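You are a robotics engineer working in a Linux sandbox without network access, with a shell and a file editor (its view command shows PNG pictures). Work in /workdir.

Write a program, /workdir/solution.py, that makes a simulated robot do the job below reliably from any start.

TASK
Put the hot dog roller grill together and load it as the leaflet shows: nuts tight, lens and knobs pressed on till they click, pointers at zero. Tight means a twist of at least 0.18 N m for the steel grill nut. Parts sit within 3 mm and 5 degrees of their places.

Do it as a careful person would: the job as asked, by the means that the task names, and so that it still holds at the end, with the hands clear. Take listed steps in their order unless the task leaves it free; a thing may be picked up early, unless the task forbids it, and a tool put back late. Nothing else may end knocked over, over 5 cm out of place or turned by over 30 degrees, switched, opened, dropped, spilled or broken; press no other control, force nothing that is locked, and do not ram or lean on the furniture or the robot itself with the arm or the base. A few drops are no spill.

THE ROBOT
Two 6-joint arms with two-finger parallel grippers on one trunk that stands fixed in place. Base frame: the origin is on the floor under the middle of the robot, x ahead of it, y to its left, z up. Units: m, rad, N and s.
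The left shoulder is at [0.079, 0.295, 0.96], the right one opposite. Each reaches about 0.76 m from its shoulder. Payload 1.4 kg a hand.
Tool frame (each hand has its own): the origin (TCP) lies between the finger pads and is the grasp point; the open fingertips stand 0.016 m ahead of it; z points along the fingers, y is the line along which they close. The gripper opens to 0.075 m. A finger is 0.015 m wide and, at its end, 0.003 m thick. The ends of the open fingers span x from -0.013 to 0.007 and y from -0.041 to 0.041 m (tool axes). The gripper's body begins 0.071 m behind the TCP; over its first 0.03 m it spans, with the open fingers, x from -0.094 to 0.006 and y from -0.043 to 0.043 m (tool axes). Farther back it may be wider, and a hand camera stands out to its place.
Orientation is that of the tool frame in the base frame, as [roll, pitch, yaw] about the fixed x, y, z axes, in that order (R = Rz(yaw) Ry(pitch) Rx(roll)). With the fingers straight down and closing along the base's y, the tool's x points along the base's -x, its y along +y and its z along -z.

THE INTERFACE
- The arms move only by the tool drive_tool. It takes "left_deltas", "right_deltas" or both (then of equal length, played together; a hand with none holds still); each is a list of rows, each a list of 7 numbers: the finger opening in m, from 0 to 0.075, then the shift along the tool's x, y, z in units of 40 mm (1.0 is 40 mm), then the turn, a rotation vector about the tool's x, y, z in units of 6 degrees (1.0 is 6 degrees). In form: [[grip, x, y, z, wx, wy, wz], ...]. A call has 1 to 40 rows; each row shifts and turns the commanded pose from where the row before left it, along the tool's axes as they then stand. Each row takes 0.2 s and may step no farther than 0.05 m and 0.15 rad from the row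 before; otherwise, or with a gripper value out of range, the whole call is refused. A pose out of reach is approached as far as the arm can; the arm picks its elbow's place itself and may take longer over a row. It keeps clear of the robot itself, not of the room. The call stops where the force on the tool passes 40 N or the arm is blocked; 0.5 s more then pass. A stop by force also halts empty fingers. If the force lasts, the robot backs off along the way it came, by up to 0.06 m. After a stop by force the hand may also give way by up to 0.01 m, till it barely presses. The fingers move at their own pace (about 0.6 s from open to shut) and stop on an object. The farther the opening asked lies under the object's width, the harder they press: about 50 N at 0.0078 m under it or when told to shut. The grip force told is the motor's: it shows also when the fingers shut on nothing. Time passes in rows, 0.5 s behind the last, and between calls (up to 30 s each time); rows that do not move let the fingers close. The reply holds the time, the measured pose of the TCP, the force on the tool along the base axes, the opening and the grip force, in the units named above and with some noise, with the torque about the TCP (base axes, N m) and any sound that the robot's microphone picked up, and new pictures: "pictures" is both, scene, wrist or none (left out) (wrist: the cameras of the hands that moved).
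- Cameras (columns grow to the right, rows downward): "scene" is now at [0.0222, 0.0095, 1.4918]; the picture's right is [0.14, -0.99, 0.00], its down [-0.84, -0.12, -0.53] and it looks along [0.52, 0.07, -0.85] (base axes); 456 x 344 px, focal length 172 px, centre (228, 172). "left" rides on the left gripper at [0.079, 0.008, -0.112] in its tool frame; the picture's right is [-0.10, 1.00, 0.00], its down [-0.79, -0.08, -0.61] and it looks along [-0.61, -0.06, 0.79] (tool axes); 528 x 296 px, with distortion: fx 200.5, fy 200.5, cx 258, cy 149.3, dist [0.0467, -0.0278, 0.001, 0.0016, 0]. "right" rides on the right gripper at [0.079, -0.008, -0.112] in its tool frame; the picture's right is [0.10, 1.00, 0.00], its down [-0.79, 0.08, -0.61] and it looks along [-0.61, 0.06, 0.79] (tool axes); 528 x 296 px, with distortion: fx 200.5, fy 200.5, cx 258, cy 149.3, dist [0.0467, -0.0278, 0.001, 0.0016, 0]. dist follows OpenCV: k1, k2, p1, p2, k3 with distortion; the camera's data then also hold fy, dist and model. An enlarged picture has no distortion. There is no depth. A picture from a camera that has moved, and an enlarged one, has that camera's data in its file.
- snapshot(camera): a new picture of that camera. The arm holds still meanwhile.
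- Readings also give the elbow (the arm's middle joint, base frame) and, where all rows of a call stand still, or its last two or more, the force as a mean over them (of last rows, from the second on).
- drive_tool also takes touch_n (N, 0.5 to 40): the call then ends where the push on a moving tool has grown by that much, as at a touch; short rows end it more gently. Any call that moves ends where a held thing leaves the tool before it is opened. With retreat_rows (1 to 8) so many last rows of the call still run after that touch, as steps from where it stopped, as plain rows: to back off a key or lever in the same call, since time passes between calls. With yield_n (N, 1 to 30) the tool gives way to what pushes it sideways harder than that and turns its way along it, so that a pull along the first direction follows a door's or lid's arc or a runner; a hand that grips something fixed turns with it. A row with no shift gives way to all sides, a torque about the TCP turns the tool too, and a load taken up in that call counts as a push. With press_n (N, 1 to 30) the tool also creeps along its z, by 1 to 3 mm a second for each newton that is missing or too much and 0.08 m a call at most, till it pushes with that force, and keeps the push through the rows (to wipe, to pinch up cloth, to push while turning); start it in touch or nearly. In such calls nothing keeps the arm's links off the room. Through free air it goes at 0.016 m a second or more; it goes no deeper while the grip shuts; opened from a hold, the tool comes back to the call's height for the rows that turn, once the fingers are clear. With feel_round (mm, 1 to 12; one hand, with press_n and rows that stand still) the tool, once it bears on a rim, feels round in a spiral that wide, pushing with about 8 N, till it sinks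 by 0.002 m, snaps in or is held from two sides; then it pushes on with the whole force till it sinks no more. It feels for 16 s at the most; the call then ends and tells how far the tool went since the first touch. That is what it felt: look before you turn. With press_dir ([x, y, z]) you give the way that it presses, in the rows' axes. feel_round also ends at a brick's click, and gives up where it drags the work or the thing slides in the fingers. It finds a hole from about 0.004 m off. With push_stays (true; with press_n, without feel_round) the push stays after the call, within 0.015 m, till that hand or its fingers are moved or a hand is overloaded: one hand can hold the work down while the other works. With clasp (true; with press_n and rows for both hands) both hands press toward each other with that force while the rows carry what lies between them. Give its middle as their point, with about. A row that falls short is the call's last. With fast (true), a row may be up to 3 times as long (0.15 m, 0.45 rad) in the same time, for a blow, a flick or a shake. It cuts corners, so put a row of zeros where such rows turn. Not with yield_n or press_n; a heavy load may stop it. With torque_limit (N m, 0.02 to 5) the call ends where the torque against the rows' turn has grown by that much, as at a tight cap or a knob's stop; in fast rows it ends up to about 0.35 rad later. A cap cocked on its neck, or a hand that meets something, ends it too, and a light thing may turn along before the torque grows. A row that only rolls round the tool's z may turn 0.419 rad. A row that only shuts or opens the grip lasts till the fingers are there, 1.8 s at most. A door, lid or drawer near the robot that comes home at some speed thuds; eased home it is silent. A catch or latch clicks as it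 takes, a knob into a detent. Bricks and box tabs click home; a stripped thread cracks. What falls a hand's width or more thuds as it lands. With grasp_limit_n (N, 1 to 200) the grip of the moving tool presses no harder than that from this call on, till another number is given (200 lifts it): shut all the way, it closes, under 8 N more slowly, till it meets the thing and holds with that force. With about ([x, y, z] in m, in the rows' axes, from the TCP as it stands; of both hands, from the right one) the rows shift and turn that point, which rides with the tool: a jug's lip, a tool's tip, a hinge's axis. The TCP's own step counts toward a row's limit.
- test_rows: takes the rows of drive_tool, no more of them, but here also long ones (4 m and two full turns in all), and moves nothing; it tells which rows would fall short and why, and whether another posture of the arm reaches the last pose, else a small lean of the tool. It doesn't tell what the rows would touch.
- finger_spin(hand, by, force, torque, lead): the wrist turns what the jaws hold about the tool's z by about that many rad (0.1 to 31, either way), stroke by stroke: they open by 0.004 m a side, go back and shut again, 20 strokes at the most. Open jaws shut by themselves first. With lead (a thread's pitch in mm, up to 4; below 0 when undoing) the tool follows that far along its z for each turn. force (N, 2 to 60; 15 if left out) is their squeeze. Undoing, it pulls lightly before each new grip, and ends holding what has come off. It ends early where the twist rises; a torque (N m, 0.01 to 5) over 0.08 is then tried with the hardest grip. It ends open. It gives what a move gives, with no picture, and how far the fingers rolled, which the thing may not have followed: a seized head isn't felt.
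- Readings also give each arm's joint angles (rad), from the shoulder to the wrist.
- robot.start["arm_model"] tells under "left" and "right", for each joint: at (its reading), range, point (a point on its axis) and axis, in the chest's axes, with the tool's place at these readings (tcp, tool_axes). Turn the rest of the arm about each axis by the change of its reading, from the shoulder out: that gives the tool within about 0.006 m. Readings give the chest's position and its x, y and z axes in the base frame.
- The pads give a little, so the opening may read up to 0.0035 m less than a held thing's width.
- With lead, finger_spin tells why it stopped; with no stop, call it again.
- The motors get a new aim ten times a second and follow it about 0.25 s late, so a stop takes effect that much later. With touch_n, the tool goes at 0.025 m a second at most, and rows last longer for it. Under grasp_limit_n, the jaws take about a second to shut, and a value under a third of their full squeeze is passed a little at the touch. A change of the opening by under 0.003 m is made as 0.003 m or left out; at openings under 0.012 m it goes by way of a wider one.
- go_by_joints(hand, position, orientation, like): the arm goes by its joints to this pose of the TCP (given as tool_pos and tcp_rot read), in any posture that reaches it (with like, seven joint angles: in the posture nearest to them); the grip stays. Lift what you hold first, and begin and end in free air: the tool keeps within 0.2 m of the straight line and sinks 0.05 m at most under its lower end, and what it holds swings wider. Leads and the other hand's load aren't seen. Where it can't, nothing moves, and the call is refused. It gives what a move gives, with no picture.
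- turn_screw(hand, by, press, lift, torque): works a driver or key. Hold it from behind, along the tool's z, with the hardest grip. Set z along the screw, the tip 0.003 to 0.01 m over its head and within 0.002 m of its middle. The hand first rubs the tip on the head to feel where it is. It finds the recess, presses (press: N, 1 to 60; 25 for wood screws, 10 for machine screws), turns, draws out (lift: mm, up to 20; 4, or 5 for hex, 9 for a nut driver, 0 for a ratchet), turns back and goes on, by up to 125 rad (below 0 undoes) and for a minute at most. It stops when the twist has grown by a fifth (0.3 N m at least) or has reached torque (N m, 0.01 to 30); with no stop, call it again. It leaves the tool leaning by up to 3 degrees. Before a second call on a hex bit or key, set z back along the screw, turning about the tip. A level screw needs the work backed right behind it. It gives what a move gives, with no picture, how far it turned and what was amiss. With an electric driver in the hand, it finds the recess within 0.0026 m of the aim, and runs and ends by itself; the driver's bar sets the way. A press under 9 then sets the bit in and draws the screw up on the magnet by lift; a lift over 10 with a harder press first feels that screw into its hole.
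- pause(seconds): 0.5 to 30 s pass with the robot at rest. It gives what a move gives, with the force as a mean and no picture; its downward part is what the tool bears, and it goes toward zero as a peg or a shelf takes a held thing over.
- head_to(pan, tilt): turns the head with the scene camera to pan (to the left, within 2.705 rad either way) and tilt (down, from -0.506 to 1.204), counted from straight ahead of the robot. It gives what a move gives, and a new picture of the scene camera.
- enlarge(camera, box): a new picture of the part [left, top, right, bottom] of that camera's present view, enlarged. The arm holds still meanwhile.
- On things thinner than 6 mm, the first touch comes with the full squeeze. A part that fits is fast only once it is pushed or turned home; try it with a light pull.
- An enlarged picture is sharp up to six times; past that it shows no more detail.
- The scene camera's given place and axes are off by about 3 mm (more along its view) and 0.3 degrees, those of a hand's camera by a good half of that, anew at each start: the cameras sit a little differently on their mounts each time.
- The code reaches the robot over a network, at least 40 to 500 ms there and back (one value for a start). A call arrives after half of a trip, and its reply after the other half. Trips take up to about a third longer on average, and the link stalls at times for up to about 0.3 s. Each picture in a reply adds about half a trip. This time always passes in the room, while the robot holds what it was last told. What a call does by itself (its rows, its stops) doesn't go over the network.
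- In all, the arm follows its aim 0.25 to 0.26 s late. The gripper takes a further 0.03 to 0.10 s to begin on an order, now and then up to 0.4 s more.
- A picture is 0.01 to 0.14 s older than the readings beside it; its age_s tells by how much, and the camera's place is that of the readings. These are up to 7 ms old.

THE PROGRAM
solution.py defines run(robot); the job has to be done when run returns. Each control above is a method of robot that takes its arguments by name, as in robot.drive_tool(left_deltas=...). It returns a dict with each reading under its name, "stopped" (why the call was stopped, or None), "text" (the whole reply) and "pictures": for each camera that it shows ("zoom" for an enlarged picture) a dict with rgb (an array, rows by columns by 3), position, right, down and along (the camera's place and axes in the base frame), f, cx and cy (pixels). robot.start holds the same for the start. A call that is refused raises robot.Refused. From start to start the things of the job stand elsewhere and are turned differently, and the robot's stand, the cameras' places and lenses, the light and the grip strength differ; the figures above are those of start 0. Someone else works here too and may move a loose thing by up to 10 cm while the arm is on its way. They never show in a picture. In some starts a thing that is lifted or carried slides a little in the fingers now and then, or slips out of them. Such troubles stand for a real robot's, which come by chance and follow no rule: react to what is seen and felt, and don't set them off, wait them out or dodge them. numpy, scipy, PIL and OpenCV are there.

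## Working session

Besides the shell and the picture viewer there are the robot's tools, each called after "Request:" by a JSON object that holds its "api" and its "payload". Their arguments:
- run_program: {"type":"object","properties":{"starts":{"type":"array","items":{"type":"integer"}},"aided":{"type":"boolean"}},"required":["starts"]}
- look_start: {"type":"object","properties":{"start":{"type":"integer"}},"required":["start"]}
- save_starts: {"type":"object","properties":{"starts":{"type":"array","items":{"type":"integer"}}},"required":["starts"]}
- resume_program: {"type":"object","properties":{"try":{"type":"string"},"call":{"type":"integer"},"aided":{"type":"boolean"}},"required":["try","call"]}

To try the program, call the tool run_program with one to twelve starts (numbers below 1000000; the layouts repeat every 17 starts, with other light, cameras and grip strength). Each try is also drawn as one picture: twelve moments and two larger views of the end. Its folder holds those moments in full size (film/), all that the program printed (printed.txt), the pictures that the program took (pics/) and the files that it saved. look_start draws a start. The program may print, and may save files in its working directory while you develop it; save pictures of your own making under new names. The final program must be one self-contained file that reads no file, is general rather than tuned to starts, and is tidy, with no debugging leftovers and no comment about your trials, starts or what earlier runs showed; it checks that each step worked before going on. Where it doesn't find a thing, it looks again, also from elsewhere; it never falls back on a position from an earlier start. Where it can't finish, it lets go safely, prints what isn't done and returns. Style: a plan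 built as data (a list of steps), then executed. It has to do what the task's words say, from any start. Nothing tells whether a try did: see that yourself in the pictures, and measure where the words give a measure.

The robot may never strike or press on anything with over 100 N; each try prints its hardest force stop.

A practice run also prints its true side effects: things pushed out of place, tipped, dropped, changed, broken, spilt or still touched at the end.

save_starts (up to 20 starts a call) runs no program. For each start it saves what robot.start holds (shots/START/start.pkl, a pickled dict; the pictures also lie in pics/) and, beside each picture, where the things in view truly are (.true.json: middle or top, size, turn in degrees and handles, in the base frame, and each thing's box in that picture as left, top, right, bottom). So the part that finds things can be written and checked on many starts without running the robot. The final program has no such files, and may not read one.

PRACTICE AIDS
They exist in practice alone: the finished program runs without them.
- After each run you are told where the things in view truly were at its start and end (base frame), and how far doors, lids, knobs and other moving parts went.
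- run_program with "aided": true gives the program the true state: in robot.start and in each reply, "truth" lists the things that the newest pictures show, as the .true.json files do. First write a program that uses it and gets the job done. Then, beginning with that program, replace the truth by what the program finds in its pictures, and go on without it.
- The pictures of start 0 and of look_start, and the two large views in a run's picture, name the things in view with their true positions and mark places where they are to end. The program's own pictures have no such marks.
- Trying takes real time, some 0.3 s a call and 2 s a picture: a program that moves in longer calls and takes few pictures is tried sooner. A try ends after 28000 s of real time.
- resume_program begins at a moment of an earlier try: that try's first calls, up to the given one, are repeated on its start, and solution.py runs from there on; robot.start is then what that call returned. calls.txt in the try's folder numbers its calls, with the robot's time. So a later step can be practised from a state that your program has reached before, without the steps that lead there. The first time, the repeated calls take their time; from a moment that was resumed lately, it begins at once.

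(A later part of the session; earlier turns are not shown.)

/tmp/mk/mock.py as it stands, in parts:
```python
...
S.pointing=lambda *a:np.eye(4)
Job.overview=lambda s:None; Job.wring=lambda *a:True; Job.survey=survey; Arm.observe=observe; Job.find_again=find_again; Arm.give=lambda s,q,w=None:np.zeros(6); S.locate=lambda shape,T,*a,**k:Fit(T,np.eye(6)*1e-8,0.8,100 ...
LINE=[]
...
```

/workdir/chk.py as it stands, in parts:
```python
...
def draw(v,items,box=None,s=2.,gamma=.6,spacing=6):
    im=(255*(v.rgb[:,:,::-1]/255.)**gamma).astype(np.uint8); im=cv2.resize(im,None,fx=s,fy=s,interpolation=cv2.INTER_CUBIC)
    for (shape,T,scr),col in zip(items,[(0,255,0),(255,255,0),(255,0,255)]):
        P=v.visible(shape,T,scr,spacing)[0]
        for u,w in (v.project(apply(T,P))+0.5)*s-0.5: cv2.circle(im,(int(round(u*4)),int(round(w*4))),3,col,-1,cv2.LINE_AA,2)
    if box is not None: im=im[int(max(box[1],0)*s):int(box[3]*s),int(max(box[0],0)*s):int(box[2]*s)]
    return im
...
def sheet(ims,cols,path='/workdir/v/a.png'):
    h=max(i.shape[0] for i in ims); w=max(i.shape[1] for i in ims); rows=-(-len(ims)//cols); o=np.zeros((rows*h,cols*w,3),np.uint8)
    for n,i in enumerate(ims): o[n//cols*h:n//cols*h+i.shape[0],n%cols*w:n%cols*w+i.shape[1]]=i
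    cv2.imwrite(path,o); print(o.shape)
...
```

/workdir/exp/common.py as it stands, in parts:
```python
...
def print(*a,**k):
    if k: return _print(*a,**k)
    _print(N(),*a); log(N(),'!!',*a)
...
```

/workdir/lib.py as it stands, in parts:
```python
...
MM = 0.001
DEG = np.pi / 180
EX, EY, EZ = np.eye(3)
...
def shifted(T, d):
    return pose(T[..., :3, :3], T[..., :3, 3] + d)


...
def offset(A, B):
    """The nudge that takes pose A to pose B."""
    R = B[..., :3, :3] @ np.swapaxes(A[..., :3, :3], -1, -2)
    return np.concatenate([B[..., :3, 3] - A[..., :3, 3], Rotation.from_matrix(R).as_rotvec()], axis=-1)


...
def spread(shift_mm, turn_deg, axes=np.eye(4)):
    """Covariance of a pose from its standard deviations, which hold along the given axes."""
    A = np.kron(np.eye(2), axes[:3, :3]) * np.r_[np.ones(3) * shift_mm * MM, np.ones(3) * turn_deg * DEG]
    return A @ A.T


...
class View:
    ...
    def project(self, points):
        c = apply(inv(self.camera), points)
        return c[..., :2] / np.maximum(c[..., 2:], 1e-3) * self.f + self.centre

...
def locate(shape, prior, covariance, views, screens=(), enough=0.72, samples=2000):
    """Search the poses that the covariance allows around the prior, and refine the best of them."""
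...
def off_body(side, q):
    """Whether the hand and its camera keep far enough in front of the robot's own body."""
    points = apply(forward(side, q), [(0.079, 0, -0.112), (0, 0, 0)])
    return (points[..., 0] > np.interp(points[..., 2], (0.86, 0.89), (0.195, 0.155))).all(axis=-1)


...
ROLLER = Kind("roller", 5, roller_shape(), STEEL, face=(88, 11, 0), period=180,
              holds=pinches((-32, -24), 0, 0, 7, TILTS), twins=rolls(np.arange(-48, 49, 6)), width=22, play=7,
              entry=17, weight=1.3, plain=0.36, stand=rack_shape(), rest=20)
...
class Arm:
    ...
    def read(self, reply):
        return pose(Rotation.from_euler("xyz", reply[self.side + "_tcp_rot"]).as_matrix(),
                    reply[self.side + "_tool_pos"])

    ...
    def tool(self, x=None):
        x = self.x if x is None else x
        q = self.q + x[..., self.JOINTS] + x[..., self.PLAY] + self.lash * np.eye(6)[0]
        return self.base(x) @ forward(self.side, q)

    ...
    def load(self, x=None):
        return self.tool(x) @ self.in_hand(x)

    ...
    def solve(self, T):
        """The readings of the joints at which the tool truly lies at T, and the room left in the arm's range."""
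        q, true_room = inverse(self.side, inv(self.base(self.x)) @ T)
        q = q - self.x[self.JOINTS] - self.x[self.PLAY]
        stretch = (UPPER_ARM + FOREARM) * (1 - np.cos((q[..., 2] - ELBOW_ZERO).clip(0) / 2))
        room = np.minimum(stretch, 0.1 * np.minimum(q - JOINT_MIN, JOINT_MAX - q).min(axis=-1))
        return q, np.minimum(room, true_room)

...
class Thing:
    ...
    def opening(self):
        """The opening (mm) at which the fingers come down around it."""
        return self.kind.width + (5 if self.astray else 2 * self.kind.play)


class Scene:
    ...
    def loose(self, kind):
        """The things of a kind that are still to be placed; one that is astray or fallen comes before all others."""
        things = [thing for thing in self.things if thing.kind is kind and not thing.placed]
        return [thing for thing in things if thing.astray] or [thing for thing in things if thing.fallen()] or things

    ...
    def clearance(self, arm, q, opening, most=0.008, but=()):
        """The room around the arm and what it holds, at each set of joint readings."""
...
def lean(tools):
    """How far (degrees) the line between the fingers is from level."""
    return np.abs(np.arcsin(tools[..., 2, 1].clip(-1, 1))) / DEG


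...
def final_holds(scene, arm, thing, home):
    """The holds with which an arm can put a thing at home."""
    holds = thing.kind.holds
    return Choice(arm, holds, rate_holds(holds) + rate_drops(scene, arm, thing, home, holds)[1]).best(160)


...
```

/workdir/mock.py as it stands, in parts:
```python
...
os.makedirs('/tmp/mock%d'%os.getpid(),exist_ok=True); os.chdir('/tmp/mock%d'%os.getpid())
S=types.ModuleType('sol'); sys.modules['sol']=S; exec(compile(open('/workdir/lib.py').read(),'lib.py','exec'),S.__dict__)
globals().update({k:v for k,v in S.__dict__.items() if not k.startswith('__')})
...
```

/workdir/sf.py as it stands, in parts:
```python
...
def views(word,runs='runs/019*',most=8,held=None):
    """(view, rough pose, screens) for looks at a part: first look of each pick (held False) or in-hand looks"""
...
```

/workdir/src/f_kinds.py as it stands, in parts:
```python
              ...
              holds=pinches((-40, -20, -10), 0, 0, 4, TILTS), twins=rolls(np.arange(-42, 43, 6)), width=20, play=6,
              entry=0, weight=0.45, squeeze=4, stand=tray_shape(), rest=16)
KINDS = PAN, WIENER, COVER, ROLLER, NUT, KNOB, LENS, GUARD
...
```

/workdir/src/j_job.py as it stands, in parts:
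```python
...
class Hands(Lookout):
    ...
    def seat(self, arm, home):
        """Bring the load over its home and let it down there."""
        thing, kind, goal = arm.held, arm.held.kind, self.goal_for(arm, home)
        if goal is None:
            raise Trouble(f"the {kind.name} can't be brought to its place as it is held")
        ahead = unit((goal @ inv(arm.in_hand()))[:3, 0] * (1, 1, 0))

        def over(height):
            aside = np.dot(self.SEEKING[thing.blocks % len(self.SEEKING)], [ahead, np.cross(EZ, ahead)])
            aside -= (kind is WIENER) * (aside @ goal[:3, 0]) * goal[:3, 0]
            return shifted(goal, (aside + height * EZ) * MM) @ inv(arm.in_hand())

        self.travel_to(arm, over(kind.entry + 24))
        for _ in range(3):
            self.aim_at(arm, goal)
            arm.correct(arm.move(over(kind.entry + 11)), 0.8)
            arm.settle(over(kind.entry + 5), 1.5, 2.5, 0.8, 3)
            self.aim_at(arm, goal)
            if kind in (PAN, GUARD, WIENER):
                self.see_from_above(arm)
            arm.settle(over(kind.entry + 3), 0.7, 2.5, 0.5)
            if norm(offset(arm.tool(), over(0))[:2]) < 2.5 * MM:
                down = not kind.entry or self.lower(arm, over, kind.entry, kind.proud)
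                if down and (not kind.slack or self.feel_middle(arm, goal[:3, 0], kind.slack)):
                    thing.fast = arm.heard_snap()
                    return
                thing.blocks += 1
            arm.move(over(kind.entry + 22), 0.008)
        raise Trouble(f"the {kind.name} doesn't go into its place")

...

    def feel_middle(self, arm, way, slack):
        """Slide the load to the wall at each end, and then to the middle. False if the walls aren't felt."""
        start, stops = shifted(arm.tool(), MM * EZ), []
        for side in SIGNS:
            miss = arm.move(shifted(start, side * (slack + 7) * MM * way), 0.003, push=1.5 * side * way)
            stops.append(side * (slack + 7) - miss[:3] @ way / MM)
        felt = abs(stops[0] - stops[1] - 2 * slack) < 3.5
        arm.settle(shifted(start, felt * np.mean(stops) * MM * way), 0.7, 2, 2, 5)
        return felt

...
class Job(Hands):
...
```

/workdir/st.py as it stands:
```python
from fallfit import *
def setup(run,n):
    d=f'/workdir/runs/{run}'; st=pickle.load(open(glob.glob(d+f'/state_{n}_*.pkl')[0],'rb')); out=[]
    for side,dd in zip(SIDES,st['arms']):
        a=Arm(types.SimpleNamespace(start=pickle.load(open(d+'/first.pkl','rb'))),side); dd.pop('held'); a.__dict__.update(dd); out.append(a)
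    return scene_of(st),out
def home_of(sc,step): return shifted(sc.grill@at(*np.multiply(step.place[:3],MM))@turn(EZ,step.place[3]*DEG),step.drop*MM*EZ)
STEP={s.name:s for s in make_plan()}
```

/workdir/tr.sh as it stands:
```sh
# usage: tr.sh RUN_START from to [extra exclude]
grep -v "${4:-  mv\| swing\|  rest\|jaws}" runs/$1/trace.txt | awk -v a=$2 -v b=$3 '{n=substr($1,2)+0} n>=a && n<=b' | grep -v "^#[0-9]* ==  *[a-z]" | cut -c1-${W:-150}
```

View /workdir/v/a.png

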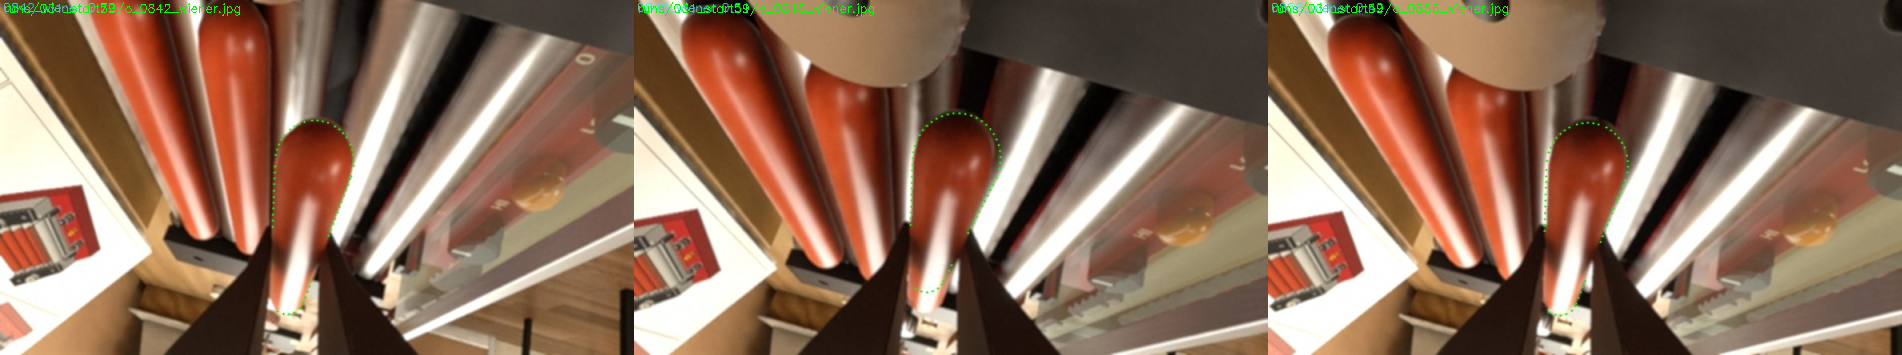

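```bash
cd /workdir; cat > t1.py <<'E'
import sys; sys.path.insert(0,'/tmp'); from ed import sub
sub('f_kinds.py','''weight=0.45, squeeze=4, stand''','''weight=0.45, squeeze=4, plain=0.4, stand''')
sub('j_job.py','''self.feel_middle(arm, goal[:3, 0], kind.slack)''','''self.feel_middle(arm, goal, kind.slack)''')
sub('j_job.py','''    def feel_middle(self, arm, way, slack):''','''    def feel_middle(self, arm, goal, slack):''')
sub('j_job.py','''        start, stops = shifted(arm.tool(), MM * EZ), []
''','''        start, way, stops = shifted(arm.tool(), MM * EZ + (goal - arm.load())[:3, 3] * (1, 1, 0)), goal[:3, 0], []
''')
sub('j_job.py','''way), 0.7, 2, 2, 5)''','''way), 0.6, 2, 2, 10)''')
s=open('mock.py').read()
s=s.replace("Job.overview=lambda s:None;","Job.overview=lambda s:None; Job.feel_middle=lambda *a:True;")
open('mock.py','w').write(s)
E
python3 t1.py; sh mk.sh e13; python3 mock2.py 0 "roller 1,left nut,lens,left knob,wiener 1,drip"; tail -2 /tmp/mk/dx15.txt | cut -c1-400
```

```text
293
#2 !! [1, 4, 2, 5, 2, 2, 1, 1]
#212 !! END t 286 cpu 27
99
#2 [1, 4, 2, 5, 2, 2, 1, 1]
#212 END t 286 cpu 27
14 |pan RELAY r4 r6 !!drip pan: the drip pan doesn't go into its place **FAIL it went wrong too often (117,-302,0)** |rol l5 l5 l5 l4 l4 |cov PULL l9 PULL l11 |nut l3 r3 |len r4 |kno l3 r3 |gua r4 |wie l11D r8 r6 r4 t 832 cpu 38
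15 |pan r5 !!drip pan: the drip pan doesn't go into its place **FAIL it went wrong too often (157,-328,110)** |rol r2 r3 r3 r3 r4 |cov r6 PULL r5 |nut r2 r2 |len r3 |kno r3 r4 |gua r3 |wie r2 r2 r2 r2 t 691 cpu 102
```

```bash
cd /workdir; export OMP_NUM_THREADS=1 OPENBLAS_NUM_THREADS=1; pkill -f /tmp/mk/mock.py; cp lib.py /tmp/mk/lib.py; sed 's#/workdir/lib.py#/tmp/mk/lib.py#' mock.py > /tmp/mk/mock.py; (for s in 0 1 2 3 4 5 6 7 8 9 10 11 12 13 14 15 16; do DX=-19 DQ=-4.3 nice python3 /tmp/mk/mock.py $s >> /tmp/mk/m19.txt 2>&1;  DX=17 DQ=5.6 nice python3 /tmp/mk/mock.py $s >> /tmp/mk/p17.txt 2>&1; done &) >/dev/null 2>&1; echo started
```

```text
started
```

Request:
{"api": "run_program", "payload": {"starts": [70,72,73,74]}}

```text
start 70: the program ran to its end; ended at 374 s after 225 calls; force stops 0; side effects: none; picture: runs/033_start70/film.png
truly, at the start (base frame, m): roller grill middle [0.463, 0.343, 0.795], turned -45.0 degrees; black drip pan middle [0.789, 0.213, 0.748], turned 81.0 degrees; grill roller middle [0.175, 0.546, 0.76], turned 45.0 degrees; grill roller middle [0.21, 0.511, 0.76], turned 45.0 degrees; grill roller middle [0.246, 0.476, 0.76], turned 45.0 degrees; grill roller middle [0.282, 0.44, 0.76], turned 45.0 degrees; axle cover middle [0.354, 0.762, 0.746], turned 179.0 degrees; axle cover middle [0.429, 0.644, 0.746], turned 125.0 degrees; splash guard middle [0.671, -0.024, 0.782], turned 42.0 degrees; smoked wiener middle [0.513, 0.123, 0.756], turned 43.0 degrees; smoked wiener middle [0.547, 0.086, 0.756], turned 43.0 degrees; smoked wiener middle [0.583, 0.047, 0.756], turned 43.0 degrees; smoked wiener middle [0.615, 0.012, 0.756], turned 43.0 degrees; steel grill nut middle [0.258, 0.313, 0.749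], turned 66.0 degrees; grill knob middle [0.287, 0.26, 0.751], turned 93.0 degrees; steel grill nut middle [0.391, 0.144, 0.749], turned -49.0 degrees
truly, at the end (base frame, m): roller grill middle [0.463, 0.343, 0.795], turned -45.0 degrees; black drip pan middle [0.482, 0.359, 0.793], turned 135.0 degrees; grill roller middle [0.175, 0.545, 0.76], turned 45.0 degrees; grill roller middle [0.482, 0.361, 0.816], turned -45.0 degrees; grill roller middle [0.504, 0.383, 0.816], turned -45.0 degrees; grill roller middle [0.524, 0.403, 0.816], turned -45.0 degrees; axle cover middle [0.354, 0.762, 0.746], turned 179.0 degrees; axle cover middle [0.429, 0.644, 0.746], turned 125.0 degrees; splash guard middle [0.671, -0.024, 0.782], turned 42.0 degrees; smoked wiener middle [0.513, 0.123, 0.756], turned 43.0 degrees; smoked wiener middle [0.547, 0.086, 0.756], turned 43.0 degrees; smoked wiener middle [0.583, 0.047, 0.756], turned 43.0 degrees; smoked wiener middle [0.615, 0.012, 0.756], turned 43.0 degrees; steel grill nut middle [0.258, 0.313, 0.749], turned 66.0 degrees; grill knob middle [0.287, 0.26, 0.751], turned 93.0 degrees; steel grill nut middle [0.391, 0.144, 0.749], turned -49.0 degrees
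#16 [1, 4, 2, 5, 2, 2, 1, 1]
#183 roller 4: no hand gets hold of the roller
#188 roller 4: no hand gets hold of the roller
#194 roller 4: no hand gets hold of the roller
#196 roller 4: no hand gets hold of the roller
#198 roller 4: no hand gets hold of the roller
#200 roller 4: no hand gets hold of the roller
#202 roller 4: no hand gets hold of the roller
#204 roller 4: no hand gets hold of the roller
#206 GAVE UP roller 4 it went wrong too often
#206 roller 5: no hand gets hold of the roller
#208 roller 5: no hand gets hold of the roller
#210 roller 5: no hand gets hold of the roller
#212 roller 5: no hand gets hold of the roller
#214 roller 5: no hand gets hold of the roller
#216 roller 5: no hand gets hold of the roller
#218 roller 5: no hand gets hold of the roller
#220 roller 5: no hand gets hold of the roller
#222 GAVE UP roller 5 it went wrong too often
#225 END t 374 cpu 113

start 72: the program ran to its end; ended at 1608 s after 976 calls; force stops 0; side effects: none; picture: runs/033_start72/film.png
truly, at the start (base frame, m): roller grill middle [0.569, -0.035, 0.795], turned -90.0 degrees; black drip pan middle [0.674, -0.335, 0.748], turned 98.0 degrees; grill roller middle [0.494, 0.4, 0.76], turned 0.0 degrees; grill roller middle [0.494, 0.35, 0.76], turned 0.0 degrees; grill roller middle [0.495, 0.3, 0.76], turned 0.0 degrees; grill roller middle [0.495, 0.25, 0.76], turned 0.0 degrees; grill roller middle [0.495, 0.198, 0.76], turned 0.0 degrees; axle cover middle [0.638, 0.28, 0.746], turned 0.0 degrees; axle cover middle [0.731, 0.283, 0.746], turned 1.0 degrees; splash guard middle [0.474, -0.455, 0.782], turned 2.0 degrees; smoked wiener middle [0.452, -0.216, 0.756], turned 1.0 degrees; smoked wiener middle [0.453, -0.266, 0.756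], turned 1.0 degrees; smoked wiener middle [0.454, -0.319, 0.756], turned 1.0 degrees; smoked wiener middle [0.455, -0.366, 0.756], turned 1.0 degrees; steel grill nut middle [0.437, 0.143, 0.749], turned -72.0 degrees; grill knob middle [0.404, 0.063, 0.751], turned -59.0 degrees
truly, at the end (base frame, m): roller grill middle [0.569, -0.035, 0.795], turned -90.0 degrees; black drip pan middle [0.597, -0.035, 0.793], turned 90.0 degrees; grill roller middle [0.626, -0.036, 0.816], turned -90.0 degrees; grill roller middle [0.566, -0.036, 0.816], turned -90.0 degrees; grill roller middle [0.595, -0.036, 0.816], turned -90.0 degrees; grill roller middle [0.535, -0.036, 0.816], turned -90.0 degrees; grill roller middle [0.656, -0.035, 0.816], turned -90.0 degrees; axle cover middle [0.596, 0.077, 0.831], turned 90.0 degrees; axle cover middle [0.595, -0.148, 0.831], turned -90.0 degrees; splash guard middle [0.509, -0.034, 0.825], turned 90.0 degrees; smoked wiener middle [0.641, -0.036, 0.83], turned 90.0 degrees; smoked wiener middle [0.58, -0.036, 0.831], turned 90.0 degrees; smoked wiener middle [0.55, -0.037, 0.83], turned 90.0 degrees; smoked wiener middle [0.61, -0.035, 0.83], turned 90.0 degrees; steel grill nut middle [0.596, 0.077, 0.846], turned -143.0 degrees; grill knob middle [0.482, 0.02, 0.796], turned -87.0 degrees
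#15 [1, 4, 2, 5, 2, 2, 1, 1]
#976 END t 1608 cpu 145

start 73: the program ran to its end; ended at 1238 s after 714 calls; force stops 0; side effects: none; picture: runs/033_start73/film.png
truly, at the start (base frame, m): roller grill middle [0.419, -0.335, 0.795], turned -90.0 degrees; black drip pan middle [0.585, -0.667, 0.748], turned -58.0 degrees; grill roller middle [0.337, 0.062, 0.76], turned 3.0 degrees; grill roller middle [0.339, 0.012, 0.76], turned 3.0 degrees; grill roller middle [0.342, -0.038, 0.76], turned 3.0 degrees; grill roller middle [0.344, -0.088, 0.76], turned 3.0 degrees; grill roller middle [0.347, -0.14, 0.76], turned 3.0 degrees; axle cover middle [0.515, -0.03, 0.746], turned 3.0 degrees; axle cover middle [0.645, 0.036, 0.746], turned 152.0 degrees; splash guard middle [0.378, -0.766, 0.782], turned 3.0 degrees; smoked wiener middle [0.383, -0.512, 0.756], turned -5.0 degrees; smoked wiener middle [0.379, -0.562, 0.756], turned -5.0 degrees; smoked wiener middle [0.374, -0.614, 0.756], turned -5.0 degrees; smoked wiener middle [0.37, -0.661, 0.756], turned -5.0 degrees; steel grill nut middle [0.241, -0.194, 0.749], turned -99.0 degrees; grill knob middle [0.242, -0.271, 0.751], turned 106.0 degrees
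truly, at the end (base frame, m): roller grill middle [0.419, -0.335, 0.795], turned -90.0 degrees; black drip pan middle [0.446, -0.333, 0.793], turned -89.0 degrees; grill roller middle [0.386, -0.335, 0.816], turned -90.0 degrees; grill roller middle [0.416, -0.335, 0.816], turned -90.0 degrees; grill roller middle [0.447, -0.334, 0.816], turned -90.0 degrees; grill roller middle [0.475, -0.335, 0.816], turned -90.0 degrees; grill roller middle [0.506, -0.336, 0.816], turned -90.0 degrees; axle cover middle [0.445, -0.224, 0.831], turned -90.0 degrees; axle cover middle [0.445, -0.447, 0.831], turned 91.0 degrees; splash guard middle [0.361, -0.335, 0.825], turned -90.0 degrees; smoked wiener middle [0.401, -0.335, 0.83], turned -90.0 degrees; smoked wiener middle [0.491, -0.336, 0.83], turned -90.0 degrees; smoked wiener middle [0.461, -0.335, 0.831], turned -90.0 degrees; smoked wiener middle [0.431, -0.336, 0.83], turned -90.0 degrees; steel grill nut middle [0.446, -0.447, 0.846], turned -107.0 degrees; grill knob middle [0.332, -0.39, 0.796], turned -90.0 degrees
#16 [1, 4, 2, 5, 2, 2, 1, 1]
#549 splash guard: stopped in row 5 (right hand): the held thing left the tool; the commanded pose is now the measured one
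#655 wiener 3: stopped in row 5 (right hand): the held thing left the tool; the commanded pose is now the measured one
#714 END t 1238 cpu 109

start 74: the program ran to its end; ended at 2094 s after 1075 calls; force stops 0; side effects: none; picture: runs/033_start74/film.png
truly, at the start (base frame, m): roller grill middle [0.57, 0.015, 0.795], turned -90.0 degrees; black drip pan middle [0.722, -0.308, 0.748], turned 22.0 degrees; grill roller middle [0.512, 0.448, 0.76], turned -7.0 degrees; grill roller middle [0.505, 0.399, 0.76], turned -7.0 degrees; grill roller middle [0.499, 0.349, 0.76], turned -7.0 degrees; grill roller middle [0.493, 0.3, 0.76], turned -7.0 degrees; grill roller middle [0.486, 0.249, 0.76], turned -7.0 degrees; axle cover middle [0.788, 0.315, 0.746], turned -7.0 degrees; axle cover middle [0.68, 0.339, 0.746], turned 178.0 degrees; splash guard middle [0.501, -0.391, 0.782], turned 3.0 degrees; smoked wiener middle [0.468, -0.174, 0.756], turned 0.0 degrees; smoked wiener middle [0.468, -0.224, 0.756], turned 0.0 degrees; smoked wiener middle [0.468, -0.277, 0.756], turned 0.0 degrees; smoked wiener middle [0.468, -0.324, 0.756], turned 0.0 degrees; steel grill nut middle [0.445, 0.182, 0.749], turned -116.0 degrees; grill knob middle [0.36, 0.032, 0.751], turned 139.0 degrees
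truly, at the end (base frame, m): roller grill middle [0.57, 0.015, 0.795], turned -90.0 degrees; black drip pan middle [0.596, 0.015, 0.793], turned 90.0 degrees; grill roller middle [0.535, 0.014, 0.816], turned -90.0 degrees; grill roller middle [0.656, 0.015, 0.816], turned -90.0 degrees; grill roller middle [0.565, 0.015, 0.816], turned -90.0 degrees; grill roller middle [0.596, 0.015, 0.816], turned -90.0 degrees; grill roller middle [0.625, 0.015, 0.816], turned -90.0 degrees; axle cover middle [0.597, -0.098, 0.831], turned -90.0 degrees; axle cover middle [0.596, 0.127, 0.831], turned 91.0 degrees; splash guard middle [0.51, 0.014, 0.825], turned 90.0 degrees; smoked wiener middle [0.641, 0.01, 0.83], turned 90.0 degrees; smoked wiener middle [0.61, 0.014, 0.83], turned 90.0 degrees; smoked wiener middle [0.55, 0.013, 0.83], turned 90.0 degrees; smoked wiener middle [0.58, 0.013, 0.83], turned 90.0 degrees; steel grill nut middle [0.596, -0.097, 0.846], turned 176.0 degrees; grill knob middle [0.482, -0.04, 0.796], turned -92.0 degrees
#15 [1, 4, 2, 5, 2, 2, 1, 1]
#31 drip pan: stopped in row 6 (right hand): the held thing left the tool; the commanded pose is now the measured one
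#1075 END t 2093 cpu 178
```

```bash
cd /workdir; grep -n "STEP" runs/033_start74/trace.txt | cut -c1-80 | tail -6; W=170 sh tr.sh 033_start74 $(grep "STEP wiener 1" runs/033_start74/trace.txt | cut -d' ' -f1 | tr -d '#') $(grep "STEP wiener 2" runs/033_start74/trace.txt | cut -d' ' -f1 | tr -d '#') | cut -c1-170; cat /tmp/mk/m19.txt /tmp/mk/p17.txt | cut -c1-330
```

```text
993:#893 == STEP right knob t 1774 cpu 156
1033:#920 == STEP splash guard t 1822 cpu 160
1069:#949 == STEP wiener 1 t 1868 cpu 164
1109:#985 == STEP wiener 2 t 1931 cpu 168
1146:#1015 == STEP wiener 3 t 1984 cpu 172
1180:#1045 == STEP wiener 4 t 2040 cpu 175
#949 OVER share 0.62 n 411 off [1.3 0.1 -1.0 0.0 -0.2 0.1]
#949 << check splash guard share 0.63 n 365 off [-0.3 -0.0 0.7 0.5 -0.1 0.3] sd [0.15 0.26 0.14 0.13 0.13 0.06] [-59.8 -0.0 47.7] yaw 90.3
#949 == STEP wiener 1 t 1868 cpu 164
#949 >> pick wiener right cost 9.5 hold [-22 0 12] tilt 45 lean 0 [-101.8 -188.8 15.9] yaw 0.0
#949 >> take_hold wiener right
#951 SEE r wiener ok share 0.80 n 110 off [-1.5 -1.5 -2.2 -0.1 0.3 -0.2] sd [1.35 0.06 0.30 0.37 0.24 0.07] tool [1.3 0.6 1.9 0.1 -0.3 -0.0] 0.0s
#956 SEE r wiener ok share 0.68 n 92 off [1.2 0.2 -0.8 0.0 0.6 0.2] sd [0.39 0.08 0.14 1.51 0.10 0.09] tool [0.0 0.0 -0.0 -0.0 0.0 0.0] 0.3s
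#959 SEE r wiener ok share 0.63 n 49 off [0.1 0.7 -0.2 0.0 -0.0 0.0] sd [0.13 0.72 0.27 0.22 1.51 0.11] tool [0.0 -0.0 0.0 0.0 0.0 -0.0] 0.3s
#959 SEE r grill ok share 0.47 n 20 off [1.2 0.7 1.7 0.1 -0.2 -0.0] sd [1.04 1.07 0.50 0.15 0.22 0.20] tool [-0.7 -0.4 -1.9 -0.1 0.2 0.0] 0.3s
#971 SEE r wiener ok share 0.53 n 62 off [0.0 1.1 -0.1 0.1 -0.0 0.1] sd [0.12 0.73 0.26 0.19 1.50 0.10] tool [-0.0 0.0 -0.0 -0.0 -0.0 0.0] 0.3s
#971 SEE r grill FAIL share 0.46 n 2 off [-0.1 -0.1 -0.3 -0.0 0.0 -0.0] sd [1.28 1.12 0.67 0.16 0.25 0.21] tool [0.0 0.0 0.0 0.0 0.0 0.0] 0.3s
#972 OVER share 0.75 n 265 off [0.9 0.0 -0.1 0.0 -0.0 0.0]
#972 SEE r wiener ok share 0.76 n 41 off [-0.3 0.3 -0.3 -0.0 0.0 0.1] sd [0.69 1.96 0.77 0.43 1.57 0.40] tool [-0.2 0.1 -0.3 -0.0 0.0 0.0] 0.3s
#983 >> centre wiener
#983 >> look_down wiener
#985 OVER share 0.74 n 274 off [0.9 0.0 -0.2 0.0 0.0 -0.0]
#985 << check wiener share 0.65 n 93 off [2.3 -5.4 0.1 -0.1 0.0 0.0] sd [3.06 0.77 3.28 3.53 5.00 3.29] [73.8 -5.4 90.8] yaw 90.0
#985 == STEP wiener 2 t 1931 cpu 168
#985 >> pick wiener right cost 7.2 hold [-22 0 12] tilt 45 lean 0 [-101.6 -239.1 15.9] yaw 0.0
#985 >> take_hold wiener right
0 |pan RELAY r7 r7 |rol l5 l5 l5 l4 l4 |cov l10 PULL l11 |nut l3 r3 |len l4 |kno l3 r3 |gua r4 |wie l11D r8 r6 r4 t 748 cpu 26
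1 |pan RELAY r8 r6 |rol l5 l5 l5 l4 l4 |cov l7 PULL l13 |nut l2 r3 |len l3 |kno l3 r3 |gua r4 |wie l12 r7 r5 r4 t 755 cpu 25
2 |pan PULL PULL l9 |rol l2 l3 l3 !!roller 4: no hand gets hold of the roller **FAIL it went wrong too often (-61,397,180)** !!roller 5: no hand gets hold of the roller **FAIL it went wrong too often (-60,347,180)** |cov l3 l9 |nut l2 l2 |len l3 |kno l3 l3 |gua RELAYair r5 l4 |wie l2 l3 l5 l11 t 650 cpu 49
3 |pan RELAY r9 r6 |rol l6 l5 l5 l5 l4 |cov l10 PULL RELAYair l7 r3 |nut l3 r3 |len r3 |kno l3 r3 |gua r4 |wie r9D r7 r5 r4 t 754 cpu 30
4 |pan r9 |rol l6 l5 l5 l5 l4 |cov PULL PULLtop l6 PULL !!right axle cover: no hand gets hold of the axle cover **FAIL it went wrong too often (66,225,101)** |nut l3 r3 |len r3 |kno l3 r3 |gua r4 |wie r9D r7 r5 r4 t 702 cpu 79
5 |pan r5 |rol r2 r3 r3 r3 r3 |cov r4 r8 |nut r2 r2 |len r3 |kno r3 r3 |gua r5 |wie r2 r2 r2 r3 t 611 cpu 16
6 |pan r7 |rol l5 l5 l5 l4 l4 |cov PULL PULL l4 PULL !!right axle cover: no hand gets hold of the axle cover **FAIL it went wrong too often (231,308,77)** |nut l3 r3 |len l4 |kno l3 r3 |gua r4 |wie l11D r8 r6 r4 t 716 cpu 76
7 |pan r6 |rol l5 l5 l5 l4 l4 |cov PULL l7 PULL l11 |nut l3 r3 |len l4 |kno l3 r4 |gua r4 |wie l11D r8 r6 r4 t 761 cpu 34
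8 |pan r8 |rol l5 l5 l4 l4 l3 |cov PULL l7 PULLtop l8 |nut l2 r3 |len l5 |kno l3 r3 |gua r4 |wie l10 r7 r5 r4 t 739 cpu 32
9 |pan RELAY r4 r7 |rol l5 l5 l5 l4 l4 |cov PULL l5 PULL l11 |nut l3 r3 |len l4 |kno l3 r3 |gua r4 |wie l11D r8 r6 r4 t 772 cpu 31
10 |pan r8 |rol l5 l5 l5 l4 l4 |cov l5 l11 |nut l3 r3 |len l4 |kno l3 r3 |gua r4 |wie l11D r8 r6 r4 t 707 cpu 12
11 |pan r7 |rol l5 l5 l5 l4 l4 |cov PULL PULL l6 !!right axle cover: no hand gets hold of the axle cover **FAIL it went wrong too often (66,213,109)** |nut l3 r3 |len l4 |kno l3 r3 |gua r4 |wie l10D r8 r6 r4 t 703 cpu 55
12 |pan RELAYair r4 l7 |rol l5 l5 l4 l4 l3 |cov l4 PULLtop l6 |nut l2 l3 |len l3 |kno l3 l3 |gua r10 |wie l8D l7 l6 l7 t 719 cpu 23
13 |pan RELAY r5 r7 |rol l5 l5 l5 l4 l4 |cov l10 PULLtop l9 |nut l3 r3 |len l4 |kno l3 r3 |gua r4 |wie r10D r7 r5 r4 t 733 cpu 26
14 |pan RELAY r4 r7 |rol l5 l5 l5 l4 l4 |cov PULL l10 PULL l12 |nut l3 r3 |len r4 |kno l3 r3 |gua r4 |wie l11D r8 r6 r4 t 774 cpu 30
15 |pan r5 |rol r2 r3 r3 r3 r4 |cov r6 PULL r6 |nut r2 r2 |len r3 |kno r3 r4 |gua r3 |wie r2 r2 r2 r2 t 646 cpu 84
16 |pan RELAY r6 r7 |rol l5 l5 l5 l4 l4 |cov PULL l11 PULL RELAY l4 l11 |nut l3 r3 |len l4 |kno l3 r3 |gua r4 |wie l11D r8 r6 r4 t 790 cpu 36
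0 |pan r11 |rol l5 l5 l4 l4 l3 |cov l6 l8 |nut l2 r2 |len l3 |kno l3 r3 |gua r3 |wie r8 r6 r4 r3 t 702 cpu 16
1 |pan RELAY r4 r5 |rol l4 l5 l4 l3 l3 |cov l5 PULL l8 |nut l2 r2 |len l3 |kno l3 r3 |gua r3 |wie r7 r5 r4 r3 t 731 cpu 29
2 |pan PULL l6 |rol l2 l3 l7 !!roller 4: no hand gets hold of the roller **FAIL it went wrong too often (-61,397,180)** !!roller 5: no hand gets hold of the roller **FAIL it went wrong too often (-60,347,180)** |cov l3 l9 |nut l1 l2 |len l3 |kno l3 l3 |gua RELAYair r4 l4 |wie l2 l3 l4 l7 t 625 cpu 38
3 |pan RELAY r5 r5 |rol l5 l5 l5 l4 l4 |cov l6 RELAYair l7 r4 |nut l2 r2 |len r3 |kno l3 r3 |gua r3 |wie r7 r5 r4 r3 t 723 cpu 29
4 |pan r6 |rol l5 l5 l5 l4 l4 |cov PULL l6 PULL RELAYair l7 r4 |nut l2 r2 |len r3 |kno l3 r3 |gua r3 |wie r7 r5 r4 r3 t 735 cpu 40
5 |pan r5 |rol r2 r3 r3 r3 r3 |cov r3 r5 |nut r2 r2 |len r4 |kno r3 r4 |gua r4 |wie r2 r2 r2 r3 t 626 cpu 19
6 |pan r5 |rol l5 l5 l4 l4 l3 |cov RELAY l22 l4 PULLtop l7 |nut l2 r2 |len l3 |kno l3 r3 |gua r3 |wie r8 r6 r4 r3 t 730 cpu 26
7 |pan r5 |rol l5 l5 l4 l4 l3 |cov l5 PULL l7 |nut l2 r2 |len l3 |kno l3 r3 |gua r3 |wie l7 r6 r4 r3 t 723 cpu 22
8 |pan r6 |rol l4 l4 l4 l3 l3 |cov l8 PULLtop l5 |nut l2 r2 |len l4 |kno l3 r3 |gua r3 |wie r7 r5 r4 r3 t 703 cpu 24
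9 |pan RELAY r3 r5 |rol l5 l5 l4 l4 l3 |cov l6 PULL l7 |nut l2 r2 |len l3 |kno l3 r3 |gua r3 |wie r8 r6 r4 r3 t 733 cpu 26
10 |pan r6 |rol l5 l5 l4 l4 l3 |cov l4 l7 |nut l2 r2 |len l3 |kno l3 r3 |gua r3 |wie r8 r6 r4 r3 t 680 cpu 12
11 |pan r5 |rol l5 l5 l4 l4 l3 |cov l8 PULL l8 |nut l2 r2 |len l3 |kno l3 r3 |gua r3 |wie l7 r6 r4 r3 t 713 cpu 19
12 |pan r7 |rol l4 l4 l4 l3 l3 |cov l4 PULL l5 |nut l2 l3 |len l3 |kno l3 l3 |gua r5 |wie l6 l4 l4 r5 t 697 cpu 19
13 |pan RELAY r4 r5 |rol l4 l5 l4 l4 l3 |cov l6 PULL l8 |nut l2 r2 |len l4 |kno l3 r3 |gua r3 |wie r7 r5 r4 r3 t 731 cpu 26
14 |pan RELAY r3 r5 |rol l5 l5 l4 l4 l3 |cov l10 PULL l7 |nut l2 r2 |len r4 |kno l3 r3 |gua r3 |wie r8 r6 r4 r3 t 725 cpu 28
15 |pan r4 |rol r2 r3 r3 r3 r3 |cov r4 PULL r4 |nut r2 r2 |len r5 |kno r3 r7 |gua r3 |wie r2 r2 r2 r2 t 644 cpu 108
16 |pan RELAY r4 r6 |rol l5 l5 l4 l4 l3 |cov l7 RELAY l19 l7 |nut l2 r2 |len l3 |kno l3 r3 |gua r3 |wie r8 r6 r4 r3 t 737 cpu 25
```

```bash
cd /workdir; cat > t2.py <<'E'
from chk import *
c=load('runs/033_start74/chk_0985.pkl'); goal=c.prior; kind=c.kind
seated = spread((1.5, 1.5, 0.7), (0.7, 0.7, 1.5))+spread((2.5, 0, 0), 0, goal)
ims=[]
v=c.views[0]
for d in (seated,spread((12,12,5),5)):
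    f=locate(kind.shape,goal,d,c.views,c.screens,enough=1); print(f.share,f.count,offset(goal,f.T)*U)
    p=v.project(goal[:3,3]); ims.append(draw(v,[(kind.shape,f.T,c.screens)],[p[0]-150,p[1]-35,p[0]+150,p[1]+35],5,1,3))
sheet(ims,1)
E
python3 t2.py; cat > t1.py <<'E'
from st import *
sc,arms=setup('033_start70',183); home=home_of(sc,STEP['roller 4']); arm=arms[0]
f=final_holds(sc,arm,sc.loose(ROLLER)[0],home); print(len(f.holds),f.costs[:5])
for th in sc.loose(ROLLER):
    tools=(th.T@ROLLER.twins[:,None]@f.holds).reshape(-1,4,4); q,room=arm.solve(tools); room2=arm.solve(shifted(tools,.02*EZ))[1]; ok=(room>0.004)&(room2>0.001); ob=off_body(arm.side,q[ok]); c=sc.clearance(arm,q[ok],th.opening()*MM)
    print(th.T[:3,3],len(tools),ok.sum(),ob.sum(),(c>0.0003).sum(),(ob&(c>0.0003)).sum())
    for i in np.argsort(lean(tools[ok]))[:6]: print(q[ok][i]/DEG,ob[i],c[i],lean(tools[ok])[i])
E
python3 t1.py; grep -h "pick roller" runs/024_start53/trace.txt runs/019_start19/trace.txt | cut -c1-150;  sed -n '/^def off_body/,/^def /p' lib.py; cat src/e_kinematics.py | head -30
```

```text
0.6396961776798248 93 [ 1.88  0.11  0.42 -0.02 -0.    0.08]
0.6490849156279055 93 [ 2.26 -5.44  0.09 -0.1   0.    0.04]
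(700, 1500, 3)
22 [2.49 2.55 2.67 2.76 2.84]
[0.14 0.59 0.76] 748 232 0 120 0
[-69.15  28.11 122.77  33.55  91.71 -24.46] False 0.006996452345131453 3.860180962653525e-05
[-71.65  20.9  132.97  21.58  87.28 -26.66] False 0.006996580727349865 3.860180962653525e-05
[-73.12  17.76 137.91  15.43  84.75 -27.69] False 0.006965170511818502 3.860180962653525e-05
[-69.75  26.96 124.74  32.73  91.71 -25.06] False 0.0069955404607331285 3.860180962653525e-05
[-74.76  15.03 142.73   9.08  81.99 -28.67] False 0.006987633937327804 3.860180962653525e-05
[-72.37  19.76 134.75  20.99  87.17 -27.37] False 0.006995668842951984 3.860180962653525e-05
[0.17 0.55 0.76] 748 285 0 139 0
[-57.73  40.81 108.43  54.85  95.94 -12.23] False 0.0070269675326101975 4.246756445983178e-05
[-68.99   4.61 165.34 -18.1   78.3  -20.6 ] False 0.00696476079893185 4.246756445983178e-05
[-69.9    6.85 168.36 -28.03  76.08 -20.17] False 0.006966153504878602 4.246756445983178e-05
[-71.01   5.6  169.91 -28.09  75.41 -21.09] False 0.0069675229352841195 4.246756445983178e-05
[-71.97  10.14 172.68 -40.08  73.07 -20.42] False 0.006966091083044789 4.246756445983178e-05
[-63.62  10.84 148.99   5.61  85.5  -18.04] False 0.006966433775785529 4.246756445983178e-05
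#353 >> pick roller left cost 2.4 hold [-24 0 9] tilt 0 lean 0 [-59.3 196.3 19.8] yaw 0.3
#381 >> pick roller left cost 3.0 hold [-24 0 9] tilt 0 lean 0 [-59.3 248.2 19.7] yaw 0.2
#405 >> pick roller left cost 2.9 hold [-24 0 9] tilt 0 lean 0 [-59.7 298.3 19.7] yaw 0.6
#434 >> pick roller left cost 3.0 hold [-24 0 9] tilt 0 lean 0 [-60.0 348.5 19.6] yaw 0.5
#458 >> pick roller left cost 3.3 hold [-24 0 9] tilt 0 lean 0 [-60.0 402.6 19.6] yaw 0.5
#100 >> pick roller left cost 2.4 hold [-24 0 9] tilt 0 lean 0 [-59.2 196.2 19.9] yaw 0.3
#134 >> pick roller left cost 3.0 hold [-24 0 9] tilt 0 lean 0 [-59.7 247.9 19.9] yaw 0.6
#167 >> pick roller left cost 2.9 hold [-24 0 9] tilt 0 lean 0 [-67.7 298.2 19.9] yaw 0.2
#217 >> pick roller left cost 3.0 hold [-24 0 9] tilt 0 lean 0 [-50.4 348.3 19.9] yaw 0.5
#282 >> pick roller left cost 3.3 hold [-24 0 9] tilt 0 lean 0 [-58.6 394.5 19.9] yaw 0.2
def off_body(side, q):
    """Whether the hand and its camera keep far enough in front of the robot's own body."""
    points = apply(forward(side, q), [(0.079, 0, -0.112), (0, 0, 0)])
    return (points[..., 0] > np.interp(points[..., 2], (0.86, 0.89), (0.195, 0.155))).all(axis=-1)


def jacobian(side, q):
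# ---------------------------------------------------------------- kinematics of the arms

SIDES = {"left": 1, "right": -1}
SHOULDER = np.array([0.06, 0.3, 0.96])
HUB, UPPER_ARM, FOREARM, WRIST, PALM, ASIDE, ELBOW_ZERO = 0.02, 0.264, 0.2523, 0.074, 0.1664, 0.0437, 0.2404
JOINT_MIN = np.array([-1.5, -1.535, 0.035, -1.535, 0.035, -2.059])
JOINT_MAX = np.array([1.9, 2.059, 3.054, 1.535, 3.106, 2.059])
JOINT_STIFFNESS = np.array([80, 80, 80, 10, 10, 10.0])
PARKED = np.array([-1.0, -0.3, 2.0, 1.4, 1.57, 0])
RAISED = np.array([-0.6, -0.5, 1.3, 0.6, 1.57, 0])
READY = np.array([0, 0.0, 1.75, 0.95, 1.57, 0])
CHEST = Shape().box((-90, 90), (-385, 385), (860, 895), False)
FINGERS_DOWN = turn(EY, np.pi)


def shoulder(side):
    return SHOULDER * (1, SIDES[side], 1)


def links(side, q):
    """The poses of the elbow, the wrist and the tool."""
    s, q = SIDES[side], np.moveaxis(np.asarray(q, float), -1, 0)
    elbow = at(*shoulder(side)) @ turn(EZ, -s * q[0]) @ at(x=HUB) @ turn(EY, q[1]) @ at(z=UPPER_ARM)
    wrist = elbow @ turn(EY, q[2] - ELBOW_ZERO) @ at(z=FOREARM) @ turn(EY, q[3] + ELBOW_ZERO)
    tool = wrist @ at(z=WRIST) @ turn(EX, s * (np.pi / 2 - q[4])) @ turn(EZ, -s * q[5]) @ at(ASIDE, 0, PALM)
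    return elbow, wrist, tool


def forward(side, q):
    return links(side, q)[2]
```

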